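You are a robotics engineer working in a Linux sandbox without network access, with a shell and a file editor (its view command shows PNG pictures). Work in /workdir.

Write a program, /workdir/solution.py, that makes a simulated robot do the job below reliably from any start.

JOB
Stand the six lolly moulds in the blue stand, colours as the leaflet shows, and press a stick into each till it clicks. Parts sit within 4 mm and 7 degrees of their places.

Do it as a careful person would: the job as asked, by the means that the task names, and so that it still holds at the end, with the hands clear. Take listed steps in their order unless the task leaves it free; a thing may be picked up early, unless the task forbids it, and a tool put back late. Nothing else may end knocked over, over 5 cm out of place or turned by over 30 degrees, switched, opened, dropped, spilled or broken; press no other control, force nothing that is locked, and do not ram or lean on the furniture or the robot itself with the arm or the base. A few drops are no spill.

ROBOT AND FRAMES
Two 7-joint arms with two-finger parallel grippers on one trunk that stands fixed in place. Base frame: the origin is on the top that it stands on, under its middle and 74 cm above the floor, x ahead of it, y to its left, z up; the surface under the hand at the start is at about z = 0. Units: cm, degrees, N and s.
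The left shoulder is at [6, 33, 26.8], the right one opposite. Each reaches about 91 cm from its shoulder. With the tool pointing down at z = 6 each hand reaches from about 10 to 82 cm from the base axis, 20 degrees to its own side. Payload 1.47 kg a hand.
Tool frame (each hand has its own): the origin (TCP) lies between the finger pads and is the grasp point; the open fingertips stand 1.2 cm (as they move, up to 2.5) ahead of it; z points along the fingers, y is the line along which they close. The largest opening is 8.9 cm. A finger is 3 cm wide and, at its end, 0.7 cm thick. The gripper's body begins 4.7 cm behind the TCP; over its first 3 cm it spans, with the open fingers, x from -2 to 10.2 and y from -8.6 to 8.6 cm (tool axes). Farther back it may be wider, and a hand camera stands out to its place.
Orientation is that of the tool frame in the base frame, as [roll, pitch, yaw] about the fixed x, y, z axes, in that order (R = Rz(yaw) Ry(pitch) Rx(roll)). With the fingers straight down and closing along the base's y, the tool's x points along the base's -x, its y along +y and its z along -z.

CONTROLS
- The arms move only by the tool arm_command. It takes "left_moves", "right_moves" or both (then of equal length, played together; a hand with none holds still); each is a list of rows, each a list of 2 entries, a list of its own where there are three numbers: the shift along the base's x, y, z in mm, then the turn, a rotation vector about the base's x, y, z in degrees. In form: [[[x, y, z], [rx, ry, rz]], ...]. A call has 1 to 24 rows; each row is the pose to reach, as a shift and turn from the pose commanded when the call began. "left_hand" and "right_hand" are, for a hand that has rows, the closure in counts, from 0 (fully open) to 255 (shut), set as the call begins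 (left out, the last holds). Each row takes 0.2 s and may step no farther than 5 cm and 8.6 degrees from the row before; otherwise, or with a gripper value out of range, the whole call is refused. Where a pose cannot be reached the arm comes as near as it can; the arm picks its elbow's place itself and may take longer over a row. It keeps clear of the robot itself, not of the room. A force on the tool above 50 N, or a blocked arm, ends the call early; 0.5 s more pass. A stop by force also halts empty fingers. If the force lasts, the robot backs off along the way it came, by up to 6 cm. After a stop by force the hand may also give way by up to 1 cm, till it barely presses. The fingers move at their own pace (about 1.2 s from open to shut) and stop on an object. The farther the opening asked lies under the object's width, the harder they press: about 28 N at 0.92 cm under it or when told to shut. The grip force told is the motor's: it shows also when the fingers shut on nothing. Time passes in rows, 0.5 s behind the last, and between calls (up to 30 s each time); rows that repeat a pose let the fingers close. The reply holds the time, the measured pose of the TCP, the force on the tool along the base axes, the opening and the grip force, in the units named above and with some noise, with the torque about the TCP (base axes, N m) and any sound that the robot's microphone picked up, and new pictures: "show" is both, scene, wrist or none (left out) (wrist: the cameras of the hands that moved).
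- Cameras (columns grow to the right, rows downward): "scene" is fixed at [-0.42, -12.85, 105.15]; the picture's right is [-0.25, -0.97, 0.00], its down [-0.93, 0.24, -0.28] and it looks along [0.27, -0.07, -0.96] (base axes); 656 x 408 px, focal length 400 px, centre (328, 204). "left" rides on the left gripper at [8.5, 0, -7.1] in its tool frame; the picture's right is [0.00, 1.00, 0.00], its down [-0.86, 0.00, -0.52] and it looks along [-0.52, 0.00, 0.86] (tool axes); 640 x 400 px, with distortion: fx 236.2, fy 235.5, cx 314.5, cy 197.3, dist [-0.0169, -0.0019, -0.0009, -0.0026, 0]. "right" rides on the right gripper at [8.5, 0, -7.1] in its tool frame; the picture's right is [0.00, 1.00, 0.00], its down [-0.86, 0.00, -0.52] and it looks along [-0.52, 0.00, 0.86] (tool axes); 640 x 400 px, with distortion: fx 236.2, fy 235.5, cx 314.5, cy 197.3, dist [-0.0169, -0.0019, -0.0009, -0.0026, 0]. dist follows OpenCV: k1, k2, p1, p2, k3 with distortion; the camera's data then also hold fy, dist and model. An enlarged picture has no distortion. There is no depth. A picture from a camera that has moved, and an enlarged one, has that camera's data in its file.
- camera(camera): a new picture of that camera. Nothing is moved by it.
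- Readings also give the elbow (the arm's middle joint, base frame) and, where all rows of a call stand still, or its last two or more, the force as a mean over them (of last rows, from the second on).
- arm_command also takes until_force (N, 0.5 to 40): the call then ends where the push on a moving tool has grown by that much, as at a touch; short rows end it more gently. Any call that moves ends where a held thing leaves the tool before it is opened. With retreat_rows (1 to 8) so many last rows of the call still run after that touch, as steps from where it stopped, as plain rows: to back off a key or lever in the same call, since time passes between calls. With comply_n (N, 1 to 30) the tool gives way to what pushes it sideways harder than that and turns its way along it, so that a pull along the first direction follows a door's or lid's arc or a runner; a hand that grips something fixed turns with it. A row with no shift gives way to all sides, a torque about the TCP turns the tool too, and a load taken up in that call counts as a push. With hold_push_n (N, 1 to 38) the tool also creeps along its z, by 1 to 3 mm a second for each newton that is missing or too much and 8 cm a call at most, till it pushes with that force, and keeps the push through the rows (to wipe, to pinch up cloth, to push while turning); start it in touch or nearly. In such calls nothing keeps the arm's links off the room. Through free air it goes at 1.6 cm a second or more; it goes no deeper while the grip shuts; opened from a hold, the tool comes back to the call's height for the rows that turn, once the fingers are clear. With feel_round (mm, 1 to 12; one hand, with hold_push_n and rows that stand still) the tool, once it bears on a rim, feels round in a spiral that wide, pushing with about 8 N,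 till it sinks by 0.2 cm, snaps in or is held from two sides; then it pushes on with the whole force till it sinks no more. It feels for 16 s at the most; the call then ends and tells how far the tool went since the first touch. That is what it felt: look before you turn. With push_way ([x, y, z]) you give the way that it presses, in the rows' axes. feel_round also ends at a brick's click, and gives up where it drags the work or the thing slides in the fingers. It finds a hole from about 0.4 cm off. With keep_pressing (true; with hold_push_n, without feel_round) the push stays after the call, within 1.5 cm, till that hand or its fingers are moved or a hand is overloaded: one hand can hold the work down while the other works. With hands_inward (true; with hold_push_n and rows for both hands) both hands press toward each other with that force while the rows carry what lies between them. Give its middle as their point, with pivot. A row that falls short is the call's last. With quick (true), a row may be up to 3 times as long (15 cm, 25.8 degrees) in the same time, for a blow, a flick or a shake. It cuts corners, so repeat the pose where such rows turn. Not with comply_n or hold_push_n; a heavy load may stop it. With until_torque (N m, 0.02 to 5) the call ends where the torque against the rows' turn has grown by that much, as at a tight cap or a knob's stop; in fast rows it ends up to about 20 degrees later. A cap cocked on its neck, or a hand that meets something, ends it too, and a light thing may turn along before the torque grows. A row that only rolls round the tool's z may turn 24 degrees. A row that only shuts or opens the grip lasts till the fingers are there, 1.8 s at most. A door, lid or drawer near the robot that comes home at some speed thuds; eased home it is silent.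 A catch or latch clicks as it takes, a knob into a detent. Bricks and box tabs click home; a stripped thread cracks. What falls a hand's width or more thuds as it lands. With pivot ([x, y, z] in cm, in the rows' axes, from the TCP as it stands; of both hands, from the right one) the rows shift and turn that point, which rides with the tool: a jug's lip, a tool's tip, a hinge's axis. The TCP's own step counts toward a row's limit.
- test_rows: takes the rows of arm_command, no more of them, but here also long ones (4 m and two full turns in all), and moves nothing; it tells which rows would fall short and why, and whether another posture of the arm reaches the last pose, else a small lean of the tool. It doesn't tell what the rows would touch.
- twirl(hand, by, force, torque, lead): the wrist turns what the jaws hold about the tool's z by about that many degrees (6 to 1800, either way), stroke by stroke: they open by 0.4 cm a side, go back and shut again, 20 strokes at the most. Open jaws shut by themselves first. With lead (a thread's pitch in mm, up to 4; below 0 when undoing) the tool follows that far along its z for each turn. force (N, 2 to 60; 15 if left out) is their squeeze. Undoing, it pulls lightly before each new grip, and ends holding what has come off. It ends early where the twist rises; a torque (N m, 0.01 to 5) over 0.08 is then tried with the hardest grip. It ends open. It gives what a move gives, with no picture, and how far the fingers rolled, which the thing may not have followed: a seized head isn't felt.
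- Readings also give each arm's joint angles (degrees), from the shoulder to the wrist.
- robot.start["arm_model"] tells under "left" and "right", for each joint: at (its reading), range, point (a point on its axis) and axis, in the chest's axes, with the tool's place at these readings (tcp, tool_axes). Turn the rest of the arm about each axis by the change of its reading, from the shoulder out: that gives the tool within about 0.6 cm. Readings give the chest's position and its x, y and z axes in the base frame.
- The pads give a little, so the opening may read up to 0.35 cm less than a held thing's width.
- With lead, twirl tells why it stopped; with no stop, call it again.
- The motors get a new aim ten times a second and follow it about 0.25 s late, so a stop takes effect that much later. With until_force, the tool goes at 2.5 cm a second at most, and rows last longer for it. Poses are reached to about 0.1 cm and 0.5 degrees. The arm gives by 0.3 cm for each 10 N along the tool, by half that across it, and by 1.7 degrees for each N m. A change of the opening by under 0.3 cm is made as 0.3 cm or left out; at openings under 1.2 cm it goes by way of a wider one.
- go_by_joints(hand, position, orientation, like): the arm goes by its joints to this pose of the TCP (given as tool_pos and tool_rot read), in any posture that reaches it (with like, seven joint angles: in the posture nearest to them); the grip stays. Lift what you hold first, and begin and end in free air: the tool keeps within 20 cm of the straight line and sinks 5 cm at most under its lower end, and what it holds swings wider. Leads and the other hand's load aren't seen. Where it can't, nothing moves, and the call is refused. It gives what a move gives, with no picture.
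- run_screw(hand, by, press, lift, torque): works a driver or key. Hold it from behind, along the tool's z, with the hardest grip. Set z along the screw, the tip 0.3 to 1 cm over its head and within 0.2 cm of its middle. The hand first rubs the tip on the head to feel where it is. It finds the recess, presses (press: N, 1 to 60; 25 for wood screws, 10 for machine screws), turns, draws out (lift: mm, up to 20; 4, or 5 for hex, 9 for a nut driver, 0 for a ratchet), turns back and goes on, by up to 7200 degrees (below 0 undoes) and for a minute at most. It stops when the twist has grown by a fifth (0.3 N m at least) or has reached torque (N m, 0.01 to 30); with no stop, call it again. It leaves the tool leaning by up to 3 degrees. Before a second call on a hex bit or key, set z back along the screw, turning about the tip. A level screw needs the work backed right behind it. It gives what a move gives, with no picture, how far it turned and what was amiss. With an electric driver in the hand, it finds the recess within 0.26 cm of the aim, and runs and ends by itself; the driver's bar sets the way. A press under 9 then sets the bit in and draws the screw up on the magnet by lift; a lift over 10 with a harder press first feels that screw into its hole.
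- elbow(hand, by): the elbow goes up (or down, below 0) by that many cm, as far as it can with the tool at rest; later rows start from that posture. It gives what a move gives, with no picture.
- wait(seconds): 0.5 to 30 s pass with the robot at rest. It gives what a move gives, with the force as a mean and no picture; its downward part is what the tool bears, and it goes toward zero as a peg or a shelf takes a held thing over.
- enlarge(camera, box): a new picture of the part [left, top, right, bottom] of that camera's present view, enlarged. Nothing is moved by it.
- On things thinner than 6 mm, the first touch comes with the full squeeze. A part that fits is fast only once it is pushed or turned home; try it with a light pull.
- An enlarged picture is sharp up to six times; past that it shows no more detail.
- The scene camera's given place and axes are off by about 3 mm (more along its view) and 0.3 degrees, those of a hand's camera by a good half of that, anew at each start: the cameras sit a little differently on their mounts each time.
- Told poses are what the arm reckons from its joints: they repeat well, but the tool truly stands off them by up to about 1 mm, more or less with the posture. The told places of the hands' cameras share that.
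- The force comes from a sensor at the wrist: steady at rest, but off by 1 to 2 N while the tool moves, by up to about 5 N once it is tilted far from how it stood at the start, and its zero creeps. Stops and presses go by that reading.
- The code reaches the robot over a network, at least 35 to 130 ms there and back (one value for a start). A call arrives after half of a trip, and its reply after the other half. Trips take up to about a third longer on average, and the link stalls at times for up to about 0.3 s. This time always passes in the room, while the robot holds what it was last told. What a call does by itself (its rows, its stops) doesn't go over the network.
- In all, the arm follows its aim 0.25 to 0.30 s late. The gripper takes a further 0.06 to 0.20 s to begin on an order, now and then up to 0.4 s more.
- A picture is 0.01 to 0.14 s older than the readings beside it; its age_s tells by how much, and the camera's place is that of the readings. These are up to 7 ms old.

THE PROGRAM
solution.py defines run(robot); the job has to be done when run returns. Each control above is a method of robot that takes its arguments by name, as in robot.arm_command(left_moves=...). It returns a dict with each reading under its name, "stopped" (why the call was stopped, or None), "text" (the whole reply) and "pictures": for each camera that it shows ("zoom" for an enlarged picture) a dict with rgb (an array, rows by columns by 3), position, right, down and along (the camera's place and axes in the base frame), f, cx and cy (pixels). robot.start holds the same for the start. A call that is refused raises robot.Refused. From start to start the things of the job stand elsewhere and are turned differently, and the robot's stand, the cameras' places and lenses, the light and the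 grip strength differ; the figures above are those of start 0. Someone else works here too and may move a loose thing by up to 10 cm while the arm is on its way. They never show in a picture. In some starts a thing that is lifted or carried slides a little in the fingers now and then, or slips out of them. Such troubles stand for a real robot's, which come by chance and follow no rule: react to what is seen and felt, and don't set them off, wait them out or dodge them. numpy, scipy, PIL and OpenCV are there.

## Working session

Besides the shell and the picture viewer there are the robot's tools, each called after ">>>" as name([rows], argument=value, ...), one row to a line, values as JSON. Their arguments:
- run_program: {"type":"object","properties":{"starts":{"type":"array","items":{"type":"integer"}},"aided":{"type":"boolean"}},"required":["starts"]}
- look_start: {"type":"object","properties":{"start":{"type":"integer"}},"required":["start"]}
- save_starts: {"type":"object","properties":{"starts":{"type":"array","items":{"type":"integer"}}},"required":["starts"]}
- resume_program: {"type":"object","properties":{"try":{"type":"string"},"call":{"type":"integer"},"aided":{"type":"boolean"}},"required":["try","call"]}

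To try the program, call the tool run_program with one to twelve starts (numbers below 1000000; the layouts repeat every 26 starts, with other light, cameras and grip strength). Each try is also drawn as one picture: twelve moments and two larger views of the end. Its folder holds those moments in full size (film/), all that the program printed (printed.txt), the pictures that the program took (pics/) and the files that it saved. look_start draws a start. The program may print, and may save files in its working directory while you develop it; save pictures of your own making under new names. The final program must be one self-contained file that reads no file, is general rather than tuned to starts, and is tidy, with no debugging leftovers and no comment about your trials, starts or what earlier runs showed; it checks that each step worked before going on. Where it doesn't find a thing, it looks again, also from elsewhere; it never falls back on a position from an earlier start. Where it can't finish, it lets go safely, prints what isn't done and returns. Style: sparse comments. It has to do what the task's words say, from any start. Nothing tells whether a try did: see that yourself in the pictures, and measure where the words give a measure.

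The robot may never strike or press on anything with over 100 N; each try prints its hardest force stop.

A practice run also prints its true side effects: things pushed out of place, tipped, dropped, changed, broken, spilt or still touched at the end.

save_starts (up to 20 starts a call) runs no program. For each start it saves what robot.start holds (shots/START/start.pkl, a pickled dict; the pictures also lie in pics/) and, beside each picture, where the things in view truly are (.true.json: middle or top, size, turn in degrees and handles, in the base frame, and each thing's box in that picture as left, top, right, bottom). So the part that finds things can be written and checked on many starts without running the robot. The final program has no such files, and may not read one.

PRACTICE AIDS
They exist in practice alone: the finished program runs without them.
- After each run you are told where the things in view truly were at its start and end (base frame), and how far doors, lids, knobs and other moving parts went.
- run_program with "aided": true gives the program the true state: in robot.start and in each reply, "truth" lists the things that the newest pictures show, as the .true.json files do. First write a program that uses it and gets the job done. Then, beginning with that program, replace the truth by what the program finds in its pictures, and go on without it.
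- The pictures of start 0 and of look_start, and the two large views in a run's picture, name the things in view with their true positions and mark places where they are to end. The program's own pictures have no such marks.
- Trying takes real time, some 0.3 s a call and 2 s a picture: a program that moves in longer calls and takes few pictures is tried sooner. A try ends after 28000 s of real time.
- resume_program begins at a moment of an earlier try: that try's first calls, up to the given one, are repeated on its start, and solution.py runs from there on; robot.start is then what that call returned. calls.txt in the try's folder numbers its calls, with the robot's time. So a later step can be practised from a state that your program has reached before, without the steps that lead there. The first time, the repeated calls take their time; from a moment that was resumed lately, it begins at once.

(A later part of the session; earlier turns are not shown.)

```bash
        self.close_on(taker, part, grasp, 9)
        self.release(giver, 10)
        self.look_at_hand(taker)
        self.park(giver)
        return taker

    def plan_cost(self, giver, grasp, place):
        return 2 * giver.strain(place @ inv(giver.in_hand)) + 2 * self.other(giver).strain(place @ grasp.pose)

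    # ---- putting in place

    def aim_at(self, arm, k):
        """Hovers over seat k and returns the tool's pose that puts the held part there."""
        scene, part = self.scene, arm.part
        kind = type(part)
        for _ in range(4):
            seat = scene.seat(kind, k)
            tools = sorted((seat @ m @ inv(arm.in_hand) for m in (np.eye(4), HALF_TURN)),
                           key=lambda m: arm.strain(m) + abs(arm.wrist_turn(m) - arm.wrist_turn(arm.aim)) / 400)
            cloud = self.obstacles()
            tools = [m for m in tools if clearance(m, hand_boxes(arm.grasp.opening), cloud[norm(cloud - seat[:3, 3], axis=1) > 0]) > -9]
            for tool in tools:
                if self.fits(arm, tool, k) and (path := self.route(arm, shift(z=12) @ tool, onward=[tool])):
                    break
            else:
                raise Setback(f"there is no way to put the {part.name} in")
            arm.follow(path)
            view = arm.look(np.vstack([scene.stand.cloud[::50], arm.load()[0].cloud[::20], apply(seat, corners(slab(8, 7, 0, 1)))]))
            self.fit_held(arm, [view])
            if not scene.follow_stand([view], [part]):
                arm.line(shift(z=10) @ arm.aim)
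                if not scene.follow_stand([arm.look()], arm.load()):
                    raise Setback("the stand is not where it was")
                continue
            if gap(seat, scene.seat(kind, k)) > 1.5:
                continue
            seat = scene.seat(kind, k)
            if kind is Stick:
                mould = Mould(scene.seat(Mould, k))
                things = [t for t in scene.things() if gap(t.pose, mould.pose) > 0.5] + [part]
                if refine(mould, [view], things, (0.15, 0.15, 0.1, 1, 1, 3), (0.3, 0.2, 0.1, 0.07)) < 0.2:
                    raise Setback("the mould is not to be seen in its socket")
                seat = mould.pose @ Stick.seat
            return nearer_flip(seat, part.pose) @ inv(arm.in_hand)
        raise Setback("the stand does not stay in place")

    def fits(self, arm, tool, k):
        near = [t for t in self.scene.things() if norm((t.pose - self.scene.seat(Mould, k))[:2, 3]) > 1]
        return clearance(tool, hand_boxes(arm.grasp.opening), np.vstack([t.cloud for t in near])) > 0.3

    def set_mould(self, arm, k):
        for _ in range(3):
            goal = self.aim_at(arm, k)
            above = shift(z=arm.aim[2, 3] - goal[2, 3]) @ goal
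            arm.follow(straight(arm.aim, above, 1.0) + straight(above, shift(z=9) @ goal, 1.5))
            if not arm.line(shift(z=0.6) @ goal, 0.45, until_force=6):
                arm.line(shift(z=-0.5) @ goal, 0.1, until_force=4, loaded=True)
            if abs(arm.tool[2, 3] - goal[2, 3]) > 0.3:
                self.look_at_hand(arm)
            if arm.holds() and gap(arm.load()[0].pose, self.scene.seat(Mould, k)) < 0.45:
                self.release(arm, 9)
                return
            arm.line(above, 1.5)
        raise Setback("the mould does not go into its socket")

    def set_stick(self, arm, k):
        for _ in range(3):
            goal = self.aim_at(arm, k)
            above = shift(z=arm.aim[2, 3] - goal[2, 3]) @ goal
            arm.follow(straight(arm.aim, above, 1.0) + straight(above, shift(z=7.5) @ goal, 1.5))
            if not arm.line(shift(z=0.85) @ goal, 0.4, until_force=5):
                arm.line(shift(z=-0.3) @ goal, 0.07, until_force=4, loaded=True)
            if "snap" not in arm.sounds and arm.tool[2, 3] - goal[2, 3] > 0.6:
                self.look_at_hand(arm)
                goal[2, 3] = (self.scene.seat(Stick, k) @ inv(arm.in_hand))[2, 3]
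            if arm.tool[2, 3] - goal[2, 3] <= 0.6 and self.press(arm):
                self.release(arm, 9)
                return
            arm.line(above, 1.5)
        raise Setback("the stick does not click home")

    def press(self, arm):
        for force in (12, 25, 38):
            if "snap" in arm.sounds or not arm.holds():
                break
            arm.line(shift(z=-2.0) @ arm.aim, 0.1, until_force=force, loaded=True)
        return "snap" in arm.sounds

    def put_down(self, arm):
        """Sets what the hand holds on a bare patch of the table."""
        part, cloud = arm.part, self.obstacles()
        tool = inv(arm.in_hand) if isinstance(part, Mould) else DOWN
        tool = pose(tool[:3, :3])
        drop = max(-apply(tool @ arm.in_hand, np.vstack(part.hulls))[:, 2].min(), fingertip(arm.width))
        low = cloud[cloud[:, 2] < 20][::5, :2]
        options = []
        for x, y, yaw in itertools.product(range(14, 50, 4), range(-30, 31, 4), (0, 90, 180, 270)):
            goal = flat(x, y, yaw, drop) @ tool
            room = norm(low - (x, y), axis=1).min()
            options.append((max(9 - room, 0) + arm.strain(goal) + max(a.radius(goal) for a in self.arms) / 20, goal))
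        for _, goal in sorted(options, key=lambda o: o[0])[:12]:
            if self.travel(arm, [shift(z=13) @ goal]):
                break
        arm.line(shift(z=drop + 2 - arm.aim[2, 3]) @ arm.aim, 0.6, until_force=5) or \
            arm.line(shift(z=-3) @ arm.aim, 0.15, until_force=3, loaded=True)
        self.leads[type(part)].append(arm.load()[0].middle)
        self.stale.add(type(part))
        self.release(arm, 12)

    # ---- the whole

    def do_step(self, kind, k):
        scene = self.scene
        if kind in self.stale:
            self.search(kind)
        parts = [p for p in scene.loose[kind] if kind is Stick or scene.flavour(p.shade) == self.flavours[k]]
        if not parts:
            raise Setback(f"no {kind.name} for this place is to be seen")
        seat = scene.seat(kind, k)
        arm = self.pick(parts, seat)
        if kind is Stick:
            if arm.grasp.site != "top":
                self.look_at_hand(arm)
            for _ in range(7):
                if arm.grasp.site == "top" and arm.radius(seat) < 62:
                    break
                to_top = self.other(arm).radius(seat) < 62 and next(takes(inv(arm.in_hand), arm.width, True), None)
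                arm = self.hand_over(arm, bool(to_top))
            else:
                raise Setback("the stick does not come to sit well in the hand")
            self.set_stick(arm, k)
        elif arm.radius(seat) < 62:
            self.set_mould(arm, k)
        else:
            self.put_down(arm)
            return
        scene.done[kind].add(k)

    def let_go(self):
        for arm in self.arms:
            if arm.holds():
                self.park(self.other(arm))
                self.put_down(arm)
            elif arm.part:
                self.leads[type(arm.part)].append(arm.load()[0].middle)
                arm.part = None

    def work(self):
        self.survey()
        setbacks = 0
        while self.todo() and setbacks < 12:
            kind, k = self.todo()[0]
            try:
                self.do_step(kind, k)
            except Setback as setback:
                print(f"Trying again: {setback}.")
                setbacks += 1
                self.stale.add(kind)
                self.let_go()
        for arm in self.arms:
            self.park(arm)


def takes(held, width, to_top):
    """Yields the grasps, best first, that a hand at this pose on a stick leaves free for the other hand."""
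    def spread(a, b):
        return np.degrees(np.arccos(np.clip(a[:3, 2] @ b[:3, 2], -1, 1)))

    cloud, tops = Hand(held, width + 1.7).cloud, Stick.grasps()[:2]
    top_clouds = [Hand(top.pose, top.opening).cloud for top in tops]
    options = [(g.cost + abs(spread(g.pose, held) - 95) / 40, g) for g in Stick.grasps()
               if (g.site == "top") == to_top and g.site != "handle" and np.array_equal(g.pose, g.settled)
               and 58 < spread(g.pose, held) < 128 and (to_top or 70 < spread(g.pose, tops[0].pose) < 122)]

    def surcharge(grasp):
        boxes = hand_boxes(grasp.opening)
        room = clearance(grasp.pose, boxes, cloud, 2.0)
        if room > 0.3 and not to_top:
            room = min(room, max(clearance(grasp.pose, boxes, c, 2.0) for c in top_clouds))
        return max(1.5 - room, 0) if room > 0.3 else np.inf

    return cheapest(options, surcharge)


def run(robot):
    job = Job(robot)
    try:
        job.work()
    except Setback as setback:
        print(f"Giving up: {setback}.")
    for kind, k in job.todo():
        print(f"Not done: the {kind.name} in the {('back', 'front')[k // 3]} row, {('left', 'middle', 'right')[k % 3]}.")
EOF
cat > dev/debug.py <<'EOF'


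# ---- development logging
import pickle as _pk, time as _tm, traceback as _tb
np.set_printoptions(precision=2, suppress=True, linewidth=200)
_LOG = []
def _f(m): return '(%.2f %.2f %.2f y%.0f t%.1f)' % (*m[:3, 3], heading(m[:3, 0]), tilt(m))
def _wrap(owner, name, after):
    get, put = (owner.get, owner.__setitem__) if isinstance(owner, dict) else (lambda n: getattr(owner, n), lambda n, v: setattr(owner, n, v))
    fn = get(name)
    def w(*a, **k):
        r = fn(*a, **k); after(r, *a, **k); return r
    put(name, w)
class _Spy:
    def __init__(s, r): s.r, s.n, s.start, s.Refused, s.truth, s.pics = r, 0, r.start, r.Refused, [], 0
    def __getattr__(s, name):
        def call(**k):
            r = getattr(s.r, name)(**k); s.n += 1
            if name == 'enlarge': s.truth = r.get('truth', []); s.pics += 1
            if name == 'test_rows' and 'short' in r['text']: print('   #%d' % s.n, r['text'][:150])
            if name == 'arm_command':
                h = 'left' if 'left_moves' in k else 'right'
                heard = [l for l in r['text'].splitlines() if l.startswith('heard')]
                if r['stopped'] or heard: print('   #%d' % s.n, h, 'uf', k.get('until_force'), str(r['stopped'])[:90], heard, r[h + '_tool_pos'], r[h + '_contact_force'], 'w', r[h + '_width'])
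            return r
        return call
def _true(part):
    c = apply(part.pose, (0, 0, -.85) if isinstance(part, Stick) else (0, 0, 4))
    T = [t for t in _S.truth if t['name'].endswith('lolly ' + part.name)]
    if not T: return ''
    t = min(T, key=lambda t: norm(c - t['centre'])); return 'err %s t%.1f' % (c - t['centre'], tilt(part.pose) - t['tilt'])
def _look(v, arm, points=None):
    _LOG.append(dict(n=_S.n, pic=dict(rgb=np.uint8(v.rgb), f=v.focal, cx=v.centre[0] + .5, cy=v.centre[1] + .5, position=v.eye, right=v.axes[:, 0], down=v.axes[:, 1], along=v.axes[:, 2]),
                     tool=v.tool, width=arm.width, hand=arm.name, truth=_S.truth, things=[(type(t).__name__, t.pose.copy()) for t in _J.scene.things()],
                     arms=[(a.tool, a.width, a.part and type(a.part).__name__, a.in_hand) for a in _J.arms]))
_wrap(Arm, 'look', _look)
_Q = []
_wrap(globals(), 'refine', lambda r, t, *a, **k: _Q.append('%s%.2f' % (type(t).__name__[:2], r)))
def _q():
    s = ' '.join(_Q[-6:]); _Q.clear(); return s
_wrap(Scene, 'find_parts', lambda r, s, kind, v, area: (_Q.clear(), print('#%d found' % _S.n, kind.name, area, *['\n     %s s%.1f q%.2f %s' % (_f(p.pose), p.support, p.agreement, p.shade or '') for p in s.loose[kind]])))
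_wrap(Scene, 'follow_part', lambda r, s, p, v: print('#%d follow' % _S.n, p.name, r, _f(p.pose), _true(p), 'sup %.1f left %.1f' % (s.evidence(type(p), [v], p).support(p), s.evidence(type(p), [v]).left_over(Region(p.middle, 11, 7))), _q()))
_wrap(Scene, 'follow_stand', lambda r, s, *a: print('#%d stand' % _S.n, r, _f(s.stand.pose), _q()))
_wrap(Job, 'fit_held', lambda r, j, arm, *a: print('#%d held' % _S.n, arm.name, arm.grasp.site, 'd', (arm.in_hand @ arm.grasp.settled)[:3, 3], Rotation.from_matrix((arm.in_hand @ arm.grasp.settled)[:3, :3]).as_rotvec(degrees=True).round(1), _true(arm.part), len(_Q), _q()))
_wrap(Job, 'close_on', lambda r, j, arm, p, g, b: print('#%d closed' % _S.n, arm.name, g.site, g.width, 'open', g.opening, 'cost %.2f' % g.cost, 'room %.2f' % j.room(p, g, j.obstacles(p)), 'w', arm.width, _f(arm.tool), 'j7', arm.readings[arm.name + '_joint angles'][6], 'wt %.0f' % arm.wrist_turn(arm.tool), 'F', arm.readings[arm.name + '_contact_force']))
_wrap(Job, 'aim_at', lambda r, j, arm, k: print('#%d aim' % _S.n, k, _f(r), _q()))
_wrap(Job, 'do_step', lambda r, j, kind, k: print('#%d ======== done' % _S.n, kind.name, k, 'clock', j.arms[0].readings['clock']))
_init = Job.__init__
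def _i(j, robot):
    global _J; _J = j; _init(j, robot)
Job.__init__ = _i
_run = run
def run(robot):
    global _S; _S = _Spy(robot); t = _tm.process_time()
    import io, contextlib
    out = io.StringIO()
    with contextlib.redirect_stdout(out):
        try: _run(_S)
        except Exception: print('CRASH', _tb.format_exc())
    open('log.txt', 'w').write(out.getvalue())
    print(*[l[:110] for l in out.getvalue().splitlines() if l.startswith(('Try', 'Giv', 'Not', 'CRASH'))][:6], 'cpu %.0f pics %d' % (_tm.process_time() - t, _S.pics), sep='\n')
    for l in _LOG: l['pic']['rgb'] = cv2.imencode('.jpg', l['pic']['rgb'][..., ::-1], [cv2.IMWRITE_JPEG_QUALITY, 98, cv2.IMWRITE_JPEG_SAMPLING_FACTOR, cv2.IMWRITE_JPEG_SAMPLING_FACTOR_444])[1]
    _pk.dump(_LOG, open('log.pkl', 'wb'))
EOF
cat > build.sh <<'EOF'
#!/bin/bash
cd /workdir; cat dev/p[0-9]*.py > solution.py; [ "$1" = final ] || cat dev/debug.py >> solution.py; python -c "import solution" && wc -l solution.py
EOF
chmod +x build.sh; ./build.sh; df -h /workdir | tail -1; du -sh runs
```

```text
1546 solution.py
/dev/vda        252G  2.1G   80G   3% /
653M	runs
```

```bash
cd /workdir && cat build.sh && wc -l dev/*.py && cat dev/p1_core.py dev/p2_see.py
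```

```text
#!/bin/bash
cd /workdir; cat dev/p[0-9]*.py > solution.py; [ "$1" = final ] || cat dev/debug.py >> solution.py; python -c "import solution" && wc -l solution.py
   81 dev/base0.py
  305 dev/collect.py
   16 dev/data.py
   63 dev/debug.py
   22 dev/lib.py
  196 dev/p1_core.py
  242 dev/p2_see.py
  264 dev/p3_things.py
  133 dev/p4_scene.py
  135 dev/p5_arm.py
  513 dev/p6_job.py
   20 dev/rect.py
   10 dev/sheet.py
 2000 total
"""Stands six lolly moulds in the stand as the leaflet shows and clicks a stick into each.

Lengths are in cm and angles in degrees. Poses are 4x4 matrices in the base frame.
"""
import copy
import heapq
import itertools
from functools import cache
from typing import NamedTuple

import cv2
import numpy as np
from numpy.linalg import inv, norm
from scipy import ndimage
from scipy.spatial.transform import Rotation


class Setback(Exception):
    """A step did not work and may be tried again."""


# ---------------------------------------------------------------- geometry

def pose(axes=np.eye(3), at=(0, 0, 0)):
    m = np.eye(4)
    m[:3, :3], m[:3, 3] = axes, at
    return m


def shift(x=0.0, y=0.0, z=0.0):
    return pose(at=(x, y, z))


def turn(axis, angle):
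    c, s = np.cos(np.radians(angle)), np.sin(np.radians(angle))
    i, j = {"x": (1, 2), "y": (2, 0), "z": (0, 1)}[axis]
    m = np.eye(4)
    m[i, i], m[i, j], m[j, i], m[j, j] = c, -s, s, c
    return m


def twist(step):
    return pose(Rotation.from_rotvec(step[3:]).as_matrix(), step[:3])


def apply(m, points):
    return np.asarray(points, float) @ m[:3, :3].T + m[:3, 3]


def unit(v):
    return np.asarray(v, float) / norm(v)


def frame(x, z, at=(0, 0, 0)):
    z = unit(z)
    y = unit(np.cross(z, x))
    return pose(np.column_stack([np.cross(y, z), y, z]), at)


def wrap(angle, period=360):
    return (angle + period / 2) % period - period / 2


def heading(v):
    return np.degrees(np.arctan2(v[1], v[0]))


def ray(angle):
    return turn("z", angle)[:3, 0]


def tilt(m):
    return np.degrees(np.arccos(np.clip(m[2, 2], -1, 1)))


def gap(a, b):
    return norm(a[:3, 3] - b[:3, 3])


def angle_between(a, b):
    return np.degrees(np.arccos(np.clip((np.trace(a[:3, :3].T @ b[:3, :3]) - 1) / 2, -1, 1)))


def blend(a, b, t):
    way = Rotation.from_matrix(b[:3, :3] @ a[:3, :3].T).as_rotvec()
    return pose(Rotation.from_rotvec(way * t).as_matrix() @ a[:3, :3], a[:3, 3] + (b[:3, 3] - a[:3, 3]) * t)


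def straight(start, goal, step=3.5):
    count = int(np.ceil(max(gap(start, goal) / step, angle_between(start, goal) / 7.5) - 0.02))
    return [blend(start, goal, k / count) for k in range(1, count + 1)]


def flat(x, y, yaw, z=0.0):
    return shift(x, y, z) @ turn("z", yaw)


DOWN = turn("x", 180)
HALF_TURN = turn("z", 180)


def nearer_flip(m, other):
    """The pose of a thing that looks the same after a half turn, whichever way is nearer the other."""
    return min(m, m @ HALF_TURN, key=lambda option: angle_between(option, other))


def swing_and_spin(tool):
    """Splits a tool's orientation into its lean from straight down and its turn about itself."""
    axis = np.cross((0, 0, -1), tool[:3, 2])
    swing = axis / max(norm(axis), 1e-9) * np.arctan2(norm(axis), -tool[2, 2])
    return swing, heading(Rotation.from_rotvec(-swing).apply(tool[:3, 0]))


def outline(length, width, radius, z, per_corner=4):
    """A rectangle with rounded corners at height z."""
    points = []
    for k, (sx, sy) in enumerate(((1, 1), (-1, 1), (-1, -1), (1, -1))):
        for a in np.radians(90 * k + np.linspace(0, 90, per_corner)):
            points.append((sx * (length / 2 - radius) + radius * np.cos(a),
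                           sy * (width / 2 - radius) + radius * np.sin(a), z))
    return np.array(points)


def loft(*sections):
    return np.vstack([outline(*s) for s in sections])


def corners(box):
    return np.array(list(itertools.product(*np.reshape(box, (3, 2)))), float)


def lattice(box, pitch):
    axes = [np.linspace(a, b, int(np.ceil((b - a) / pitch)) + 1) for a, b in np.reshape(box, (3, 2))]
    return np.stack(np.meshgrid(*axes, indexing="ij"), -1).reshape(-1, 3)


def along_loop(loop, pitch):
    """Evenly spaced points on a closed polygon, with their directions."""
    edges = np.roll(loop, -1, 0) - loop
    lengths = np.maximum(norm(edges, axis=1), 1e-9)
    ends = np.cumsum(lengths)
    count = max(int(ends[-1] / pitch), 4)
    s = (np.arange(count) + 0.5) * ends[-1] / count
    k = np.searchsorted(ends, s)
    ways = edges[k] / lengths[k, None]
    return loop[k] + ways * (s - ends[k] + lengths[k])[:, None], ways


def cheapest(options, surcharge):
    """Yields the options of a (cost, option) list by total cost, working out only the surcharges needed."""
    heap = [(cost, n, False, option) for n, (cost, option) in enumerate(options)]
    heapq.heapify(heap)
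    while heap:
        cost, n, complete, option = heapq.heappop(heap)
        if complete:
            yield option
        elif (more := surcharge(option)) < np.inf:
            heapq.heappush(heap, (cost + more, n, True, option))


# ---------------------------------------------------------------- the hand

OPEN = 8.9


def fingertip(width):
    """How far the fingertips stand ahead of the TCP at this opening."""
    return np.sqrt(5.47 ** 2 - (width / 2 - 0.9) ** 2) - 2.97


def hand_boxes(width):
    """The hand's half at y > 0, as boxes (x0, x1, y0, y1, z0, z1) in the tool frame."""
    w, t = width / 2, fingertip(width)
    elbow = 6.0 + 0.6 * w
    return np.array([
        (-1.6, 1.6, w, w + 0.72, t - 4.3, t),
        (-0.85, 0.85, w, w + 1.38, t - 4.3, t - 0.8),
        (-1.4, 1.4, w, w + 1.8, t - 5.2, t - 4.1),
        (-1.0, 1.0, w + 1.0, w + 3.2, t - 6.5, t - 4.9),
        (-1.4, 1.4, min(w, 1.8), max(w + 1.8, 3.2), -5.0, t - 4.6),
        (-1.2, 1.2, w + 2.0, elbow, -9.0, t - 5.8),
        (-2.6, 2.6, 0, 5.2, -7.0, -4.6),
        (-3.9, 3.9, 0, 5.2, -26.0, -6.0),
        (-6.2, -3.0, 0, 2.2, -14.0, -7.4),
        (3.0, 10.4, 0, 2.2, -12.0, -5.6)])


def clearance(tool, boxes, cloud, limit=4.0):
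    """How far a hand that comes along its own z stays from these points."""
    x, y, z = np.float32(apply(inv(tool), cloud).T)
    y = np.abs(y)
    x0, x1, y0, y1, z0, z1 = np.float32(boxes.T[..., None])
    near = (x > x0.min() - limit) & (x < x1.max() + limit) & (y < y1.max() + limit) & (z < z1.max() + limit) & (z > -30)
    x, y, z = x[near], y[near], z[near]
    apart = np.maximum(np.maximum(x0 - x, x - x1), np.maximum(np.maximum(y0 - y, y - y1), z - z1))
    return float(apart.min(initial=limit))


# ---------------------------------------------------------------- seeing

def ramp(value, low, high):
    return np.clip((value - low) / (high - low), 0, 1)


def sample(image, uv):
    line = np.float32(uv).reshape(-1, 2)
    sheet = np.resize(line, (len(line) // 256 + 1, 256, 2))
    values = cv2.remap(image, sheet, None, cv2.INTER_LINEAR, borderMode=cv2.BORDER_REPLICATE)
    return values.reshape(-1, *image.shape[2:])[:len(line)].reshape(*uv.shape[:-1], *image.shape[2:])


class View:
    """A picture from a hand's camera, with maps of its colours."""

    def __init__(self, picture, tool, width):
        self.tool = tool
        self.rgb = np.float32(picture["rgb"])
        self.size = np.array(self.rgb.shape[1::-1])
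        self.focal = picture["f"]
        self.centre = np.array([picture["cx"], picture["cy"]]) - 0.5
        self.eye = np.array(picture["position"], float)
        self.axes = np.column_stack([picture[k] for k in ("right", "down", "along")])
        self.fingers = Hand(tool, width, parts=7)
        log = np.log(cv2.GaussianBlur(self.rgb, (0, 0), 0.7) + 8)
        self.chroma = log[..., :2] - log[..., 1:]
        red, yellow = self.chroma[..., 0], self.chroma[..., 1]
        self.maps = {
            "green": ramp(np.minimum(-red, yellow), 0.06, 0.22),
            "blue": ramp(np.minimum(-red, -yellow), 0.04, 0.16),
            "cool": ramp(-red, 0.1, 0.25),
            "vivid": norm(self.chroma, axis=2) * np.where(red > 0, 3, 0).astype(np.float32),
            "dark": ramp(log[..., 0], 4.7, 4.0),
            "fruit": ramp(np.maximum(red - 0.36, np.minimum(red, yellow / 2 - 0.28)), 0, 0.12),
            "pale": ramp(np.abs(red) + np.abs(yellow), 0.6, 0.1) * ramp(log[..., 1], 3.8, 4.4)}

    def moved(self, m):
        view = copy.copy(self)
        view.eye, view.axes = apply(m, self.eye), m[:3, :3] @ self.axes
        return view

    def corrected(self, mount_error):
        return self.moved(pose(at=self.tool[:3, :3] @ mount_error))

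    def project(self, points):
        local = (points - self.eye) @ self.axes
        return self.focal * local[..., :2] / np.maximum(local[..., 2:], 1e-3) + self.centre

    def scale(self, points):
        """Pixels per cm at these points."""
        return self.focal / np.maximum((points - self.eye) @ self.axes[:, 2], 1.0)

    def at(self, image, points):
        return sample(image, self.project(points))

    def sees(self, points, things=(), slack=0.4):
        uv = self.project(points)
        seen = ((uv > 1) & (uv < self.size - 2)).all(-1) & ((points - self.eye) @ self.axes[:, 2] > 1)
        seen[seen] = ~self.fingers.hides(self.eye, points[seen], 0.0)
        for thing in things:
            seen[seen] = ~thing.hides(self.eye, points[seen], slack)
        return seen

    def paint(self, things):
        canvas = np.zeros(self.size[::-1], np.uint8)
        for points in (solid for thing in things for solid in thing.solids()):
            if ((points - self.eye) @ self.axes[:, 2]).min() > 0.5:
                cv2.fillConvexPoly(canvas, cv2.convexHull(np.int32(8 * self.project(points) + 4)), 1, shift=3)
        return canvas


def match(views, colour, templates, area, pitch, yaws, things=(), count=1, apart=3.0, enough=2):
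    """Slides weighted point templates over the area. Returns the best (score, template's index, pose)."""
    reach = int(max(norm(p[:, :2], axis=1).max() for p, _ in templates) / pitch) + 2
    xs, ys = (np.arange(a - reach * pitch, b + reach * pitch, pitch) for a, b in np.reshape(area, (2, 2)))
    nx, ny = len(xs) - 2 * reach, len(ys) - 2 * reach
    layers = {}
    for level in {round(z / pitch) for p, _ in templates for z in p[:, 2]}:
        points = np.stack(np.meshgrid(xs, ys, level * pitch, indexing="ij"), -1).reshape(-1, 3)
        seen = np.array([v.sees(points, things) for v in views])
        value = np.array([v.at(v.maps[colour], points) for v in views])
        mean = (value * seen).sum(0) / np.maximum(seen.sum(0), enough)
        layers[level] = np.float32(mean ** 2).reshape(len(xs), len(ys))
    found = []
    for index, (points, weights) in enumerate(templates):
        for yaw in yaws:
            score = np.zeros((nx, ny), np.float32)
            cells = np.rint(apply(turn("z", yaw), points) / pitch).astype(int) + (reach, reach, 0)
            for (i, j, level), weight in zip(cells, np.float32(weights)):
                score += weight * layers[level][i:i + nx, j:j + ny]
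            for _ in range(count):
                i, j = np.unravel_index(score.argmax(), score.shape)
                found.append((float(score[i, j]), index, flat(xs[i + reach], ys[j + reach], yaw)))
                r = int(apart / pitch)
                score[max(i - r, 0):i + r + 1, max(j - r, 0):j + r + 1] = -9
    return sorted(found, key=lambda f: -f[0])


def distinct(things, count, apart, angle=180):
    """The first things of the list that differ from each other in place or in turn."""
    kept = []
    for thing in things:
        if not any(gap(thing.pose, k.pose) < apart and angle_between(nearer_flip(thing.pose, k.pose), k.pose) < angle
                   for k in kept):
            kept.append(thing)
            if len(kept) == count:
                break
    return kept


def contrast(inside, outside):
    """A template that scores 1 where the colour fills the inside and is missing outside."""
    weights = np.r_[np.full(len(inside), 1 / len(inside)), np.full(len(outside), -1 / max(len(outside), 1))]
    return np.vstack([inside, np.reshape(outside, (-1, 3))]), weights


def edge_profiles(thing, view, things, steps):
    """Points on a thing's edges, their normals, and how clear an edge the picture shows along these."""
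    points, ways = map(np.concatenate, zip(*thing.edges(view)))
    seen = view.sees(points, [t for t in things if t is not thing or thing.loops])
    points, ways = points[seen], ways[seen]
    normals = np.cross(ways, points - view.eye)
    normals /= np.maximum(norm(normals, axis=1, keepdims=True), 1e-9)
    pixel = np.maximum(1 / view.scale(points)[:, None], steps[1] - steps[0])

    def across(image, half):
        return [view.at(image, points[:, None] + normals[:, None] * (steps + d)[..., None]) for d in (-half, half)]

    inner, outer = across(view.rgb, 0.8 * pixel)
    strength = norm(inner - outer, axis=-1) / (norm(inner + outer, axis=-1) / 2 + 60)
    if thing.outlined:
        inner, outer = across(view.maps[thing.outlined], 2 * pixel)
        strength *= np.clip(inner - outer, 0, 1)
    middle = strength[:, 1:-1]
    peaks = np.pad(middle * (middle >= strength[:, :-2]) * (middle >= strength[:, 2:]), ((0, 0), (1, 1)))
    return points, normals, peaks / (peaks + 0.1)


def refine(thing, views, things, spread, reaches=(0.5, 0.3, 0.2, 0.15), axes=np.eye(3)):
    """Pulls a thing's edges onto those in the pictures. Returns how well they then agree, from 0 to 1.

    The spread tells how far the pose may be off along and about the axes.
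    """
    both = np.kron(np.eye(2), axes)
    prior = both @ np.diag(np.r_[spread[:3], np.radians(spread[3:])] ** -2.0) @ both.T
    dice = np.random.default_rng(0).normal(size=(500, 6)) * np.linspace(0, 1.3, 500)[:, None] ** 0.5
    moved, agreement = np.zeros(6), 0.0
    for reach in reaches:
        steps = np.linspace(-2, 2, 41) * reach
        points, normals, clear = map(np.concatenate, zip(*(edge_profiles(thing, v, things, steps) for v in views)))
        if len(points) < 12:
            return 0.0
        centre, each = thing.pose[:3, 3], np.arange(len(points))
        rows = np.hstack([normals, np.cross(points - centre, normals)])
        tries = dice @ inv(np.linalg.cholesky(rows.T @ rows * 4 / len(points) / reach ** 2 + prior))
        blurred = ndimage.gaussian_filter1d(clear, 2.0, axis=1, mode="constant") * 5
        cells = np.clip(np.rint(tries @ rows.T * 10 / reach).astype(int) + 20, 0, 40)
        step = tries[np.argmax(blurred[each, cells].sum(1) - ((tries + moved) @ prior * (tries + moved)).sum(1))]
        for gate in reach * np.array([0.6, 0.5, 0.4, 0.4]):
            near = clear * np.exp(-0.5 * ((steps - (rows @ step)[:, None]) / gate) ** 2)
            offsets, weights = steps[near.argmax(1)], near.max(1) / 0.15 ** 2
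            step = np.linalg.solve(rows.T * weights @ rows + prior, rows.T * weights @ offsets - prior @ moved)
        thing.pose = pose(at=centre) @ twist(step) @ pose(at=-centre) @ thing.pose
        moved += step
        agreement = near.max(1).mean()
    return agreement


class Evidence:
    """What speaks for and against a thing of one colour, at each pixel of some views."""

    def __init__(self, views, colour, cover):
        self.views, self.values = views, []
        for view in views:
            value = 1.7 * view.maps[colour] - 0.7
            hidden = view.paint([view.fingers, *cover]) > 0
            self.values.append(np.where(hidden, np.maximum(value, 0), value))

    def without(self, things):
        rest = copy.copy(self)
        rest.values = [np.where(cv2.dilate(view.paint(things), None) > 0, 0, value)
                       for view, value in zip(self.views, self.values)]
        return rest

    def support(self, thing):
        """The mean area in a view, in square cm, that the thing accounts for."""
        areas = []
        for view, value in zip(self.views, self.values):
            mask = view.paint([thing])
            if mask.any():
                areas.append(cv2.mean(value, mask)[0] * cv2.countNonZero(mask) / view.scale(thing.middle) ** 2)
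        return sum(areas) / max(len(areas), min(len(self.views), 2))

    def left_over(self, region):
        """The largest area of the colour that any view shows in this region, thin fringes aside."""
        areas = []
        for view, value in zip(self.views, self.values):
            scale = view.scale(region.middle)
            fringe = np.ones((int(0.4 * scale) + 1,) * 2, np.uint8)
            mask = cv2.morphologyEx(view.paint([region]) * (value > 0.5), cv2.MORPH_OPEN, fringe)
            areas.append(cv2.countNonZero(mask) / scale ** 2)
        return max(areas)


def explain(evidence, guesses, count, things):
    """Picks and refines up to so many guesses, till they account for the colour in the views."""
    def best_beside(others, rival=None):
        rest = evidence.without(others)
        ranked = sorted((g for g in guesses if all(gap(g.pose, o.pose) > g.elbow_room for o in others)),
                        key=lambda g: -rest.support(g))
        tried = [copy.copy(g) for g in ranked[:5] + ([rival] if rival else [])]
        for guess in tried:
            guess.agreement = refine(guess, evidence.views, things + others, guess.spread, (0.6, 0.4, 0.25, 0.15))
            guess.support = rest.support(guess)
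        best = max(tried, key=lambda g: g.support * (0.3 + g.agreement), default=None)
        return [best] if best and best.support > best.least_support else []

    chosen = []
    while len(chosen) < count and (more := best_beside(chosen)):
        chosen += more
    for thing in list(chosen):
        chosen.remove(thing)
        chosen += best_beside(chosen, thing)
    return chosen


def hue(views, points):
    """The angle of the colour at these points: it grows from red through orange to yellow."""
    return heading(sum(view.at(view.chroma, points)[view.sees(points)].sum(0) for view in views))


def mount_error(views):
    """How far a hand's camera sits from its told place, by how its open fingers appear."""
    fingers = OpenFingers(np.eye(4))
    views = [view.moved(inv(view.tool)) for view in views]
    for view in views:
        view.fingers = Thing(np.eye(4))
    agreement = refine(fingers, views, [], (0.3, 0.3, 0.3, 0.01, 0.01, 0.01), (0.3, 0.2, 0.1, 0.07))
    return -fingers.pose[:3, 3] if agreement > 0.25 else np.zeros(3)
```

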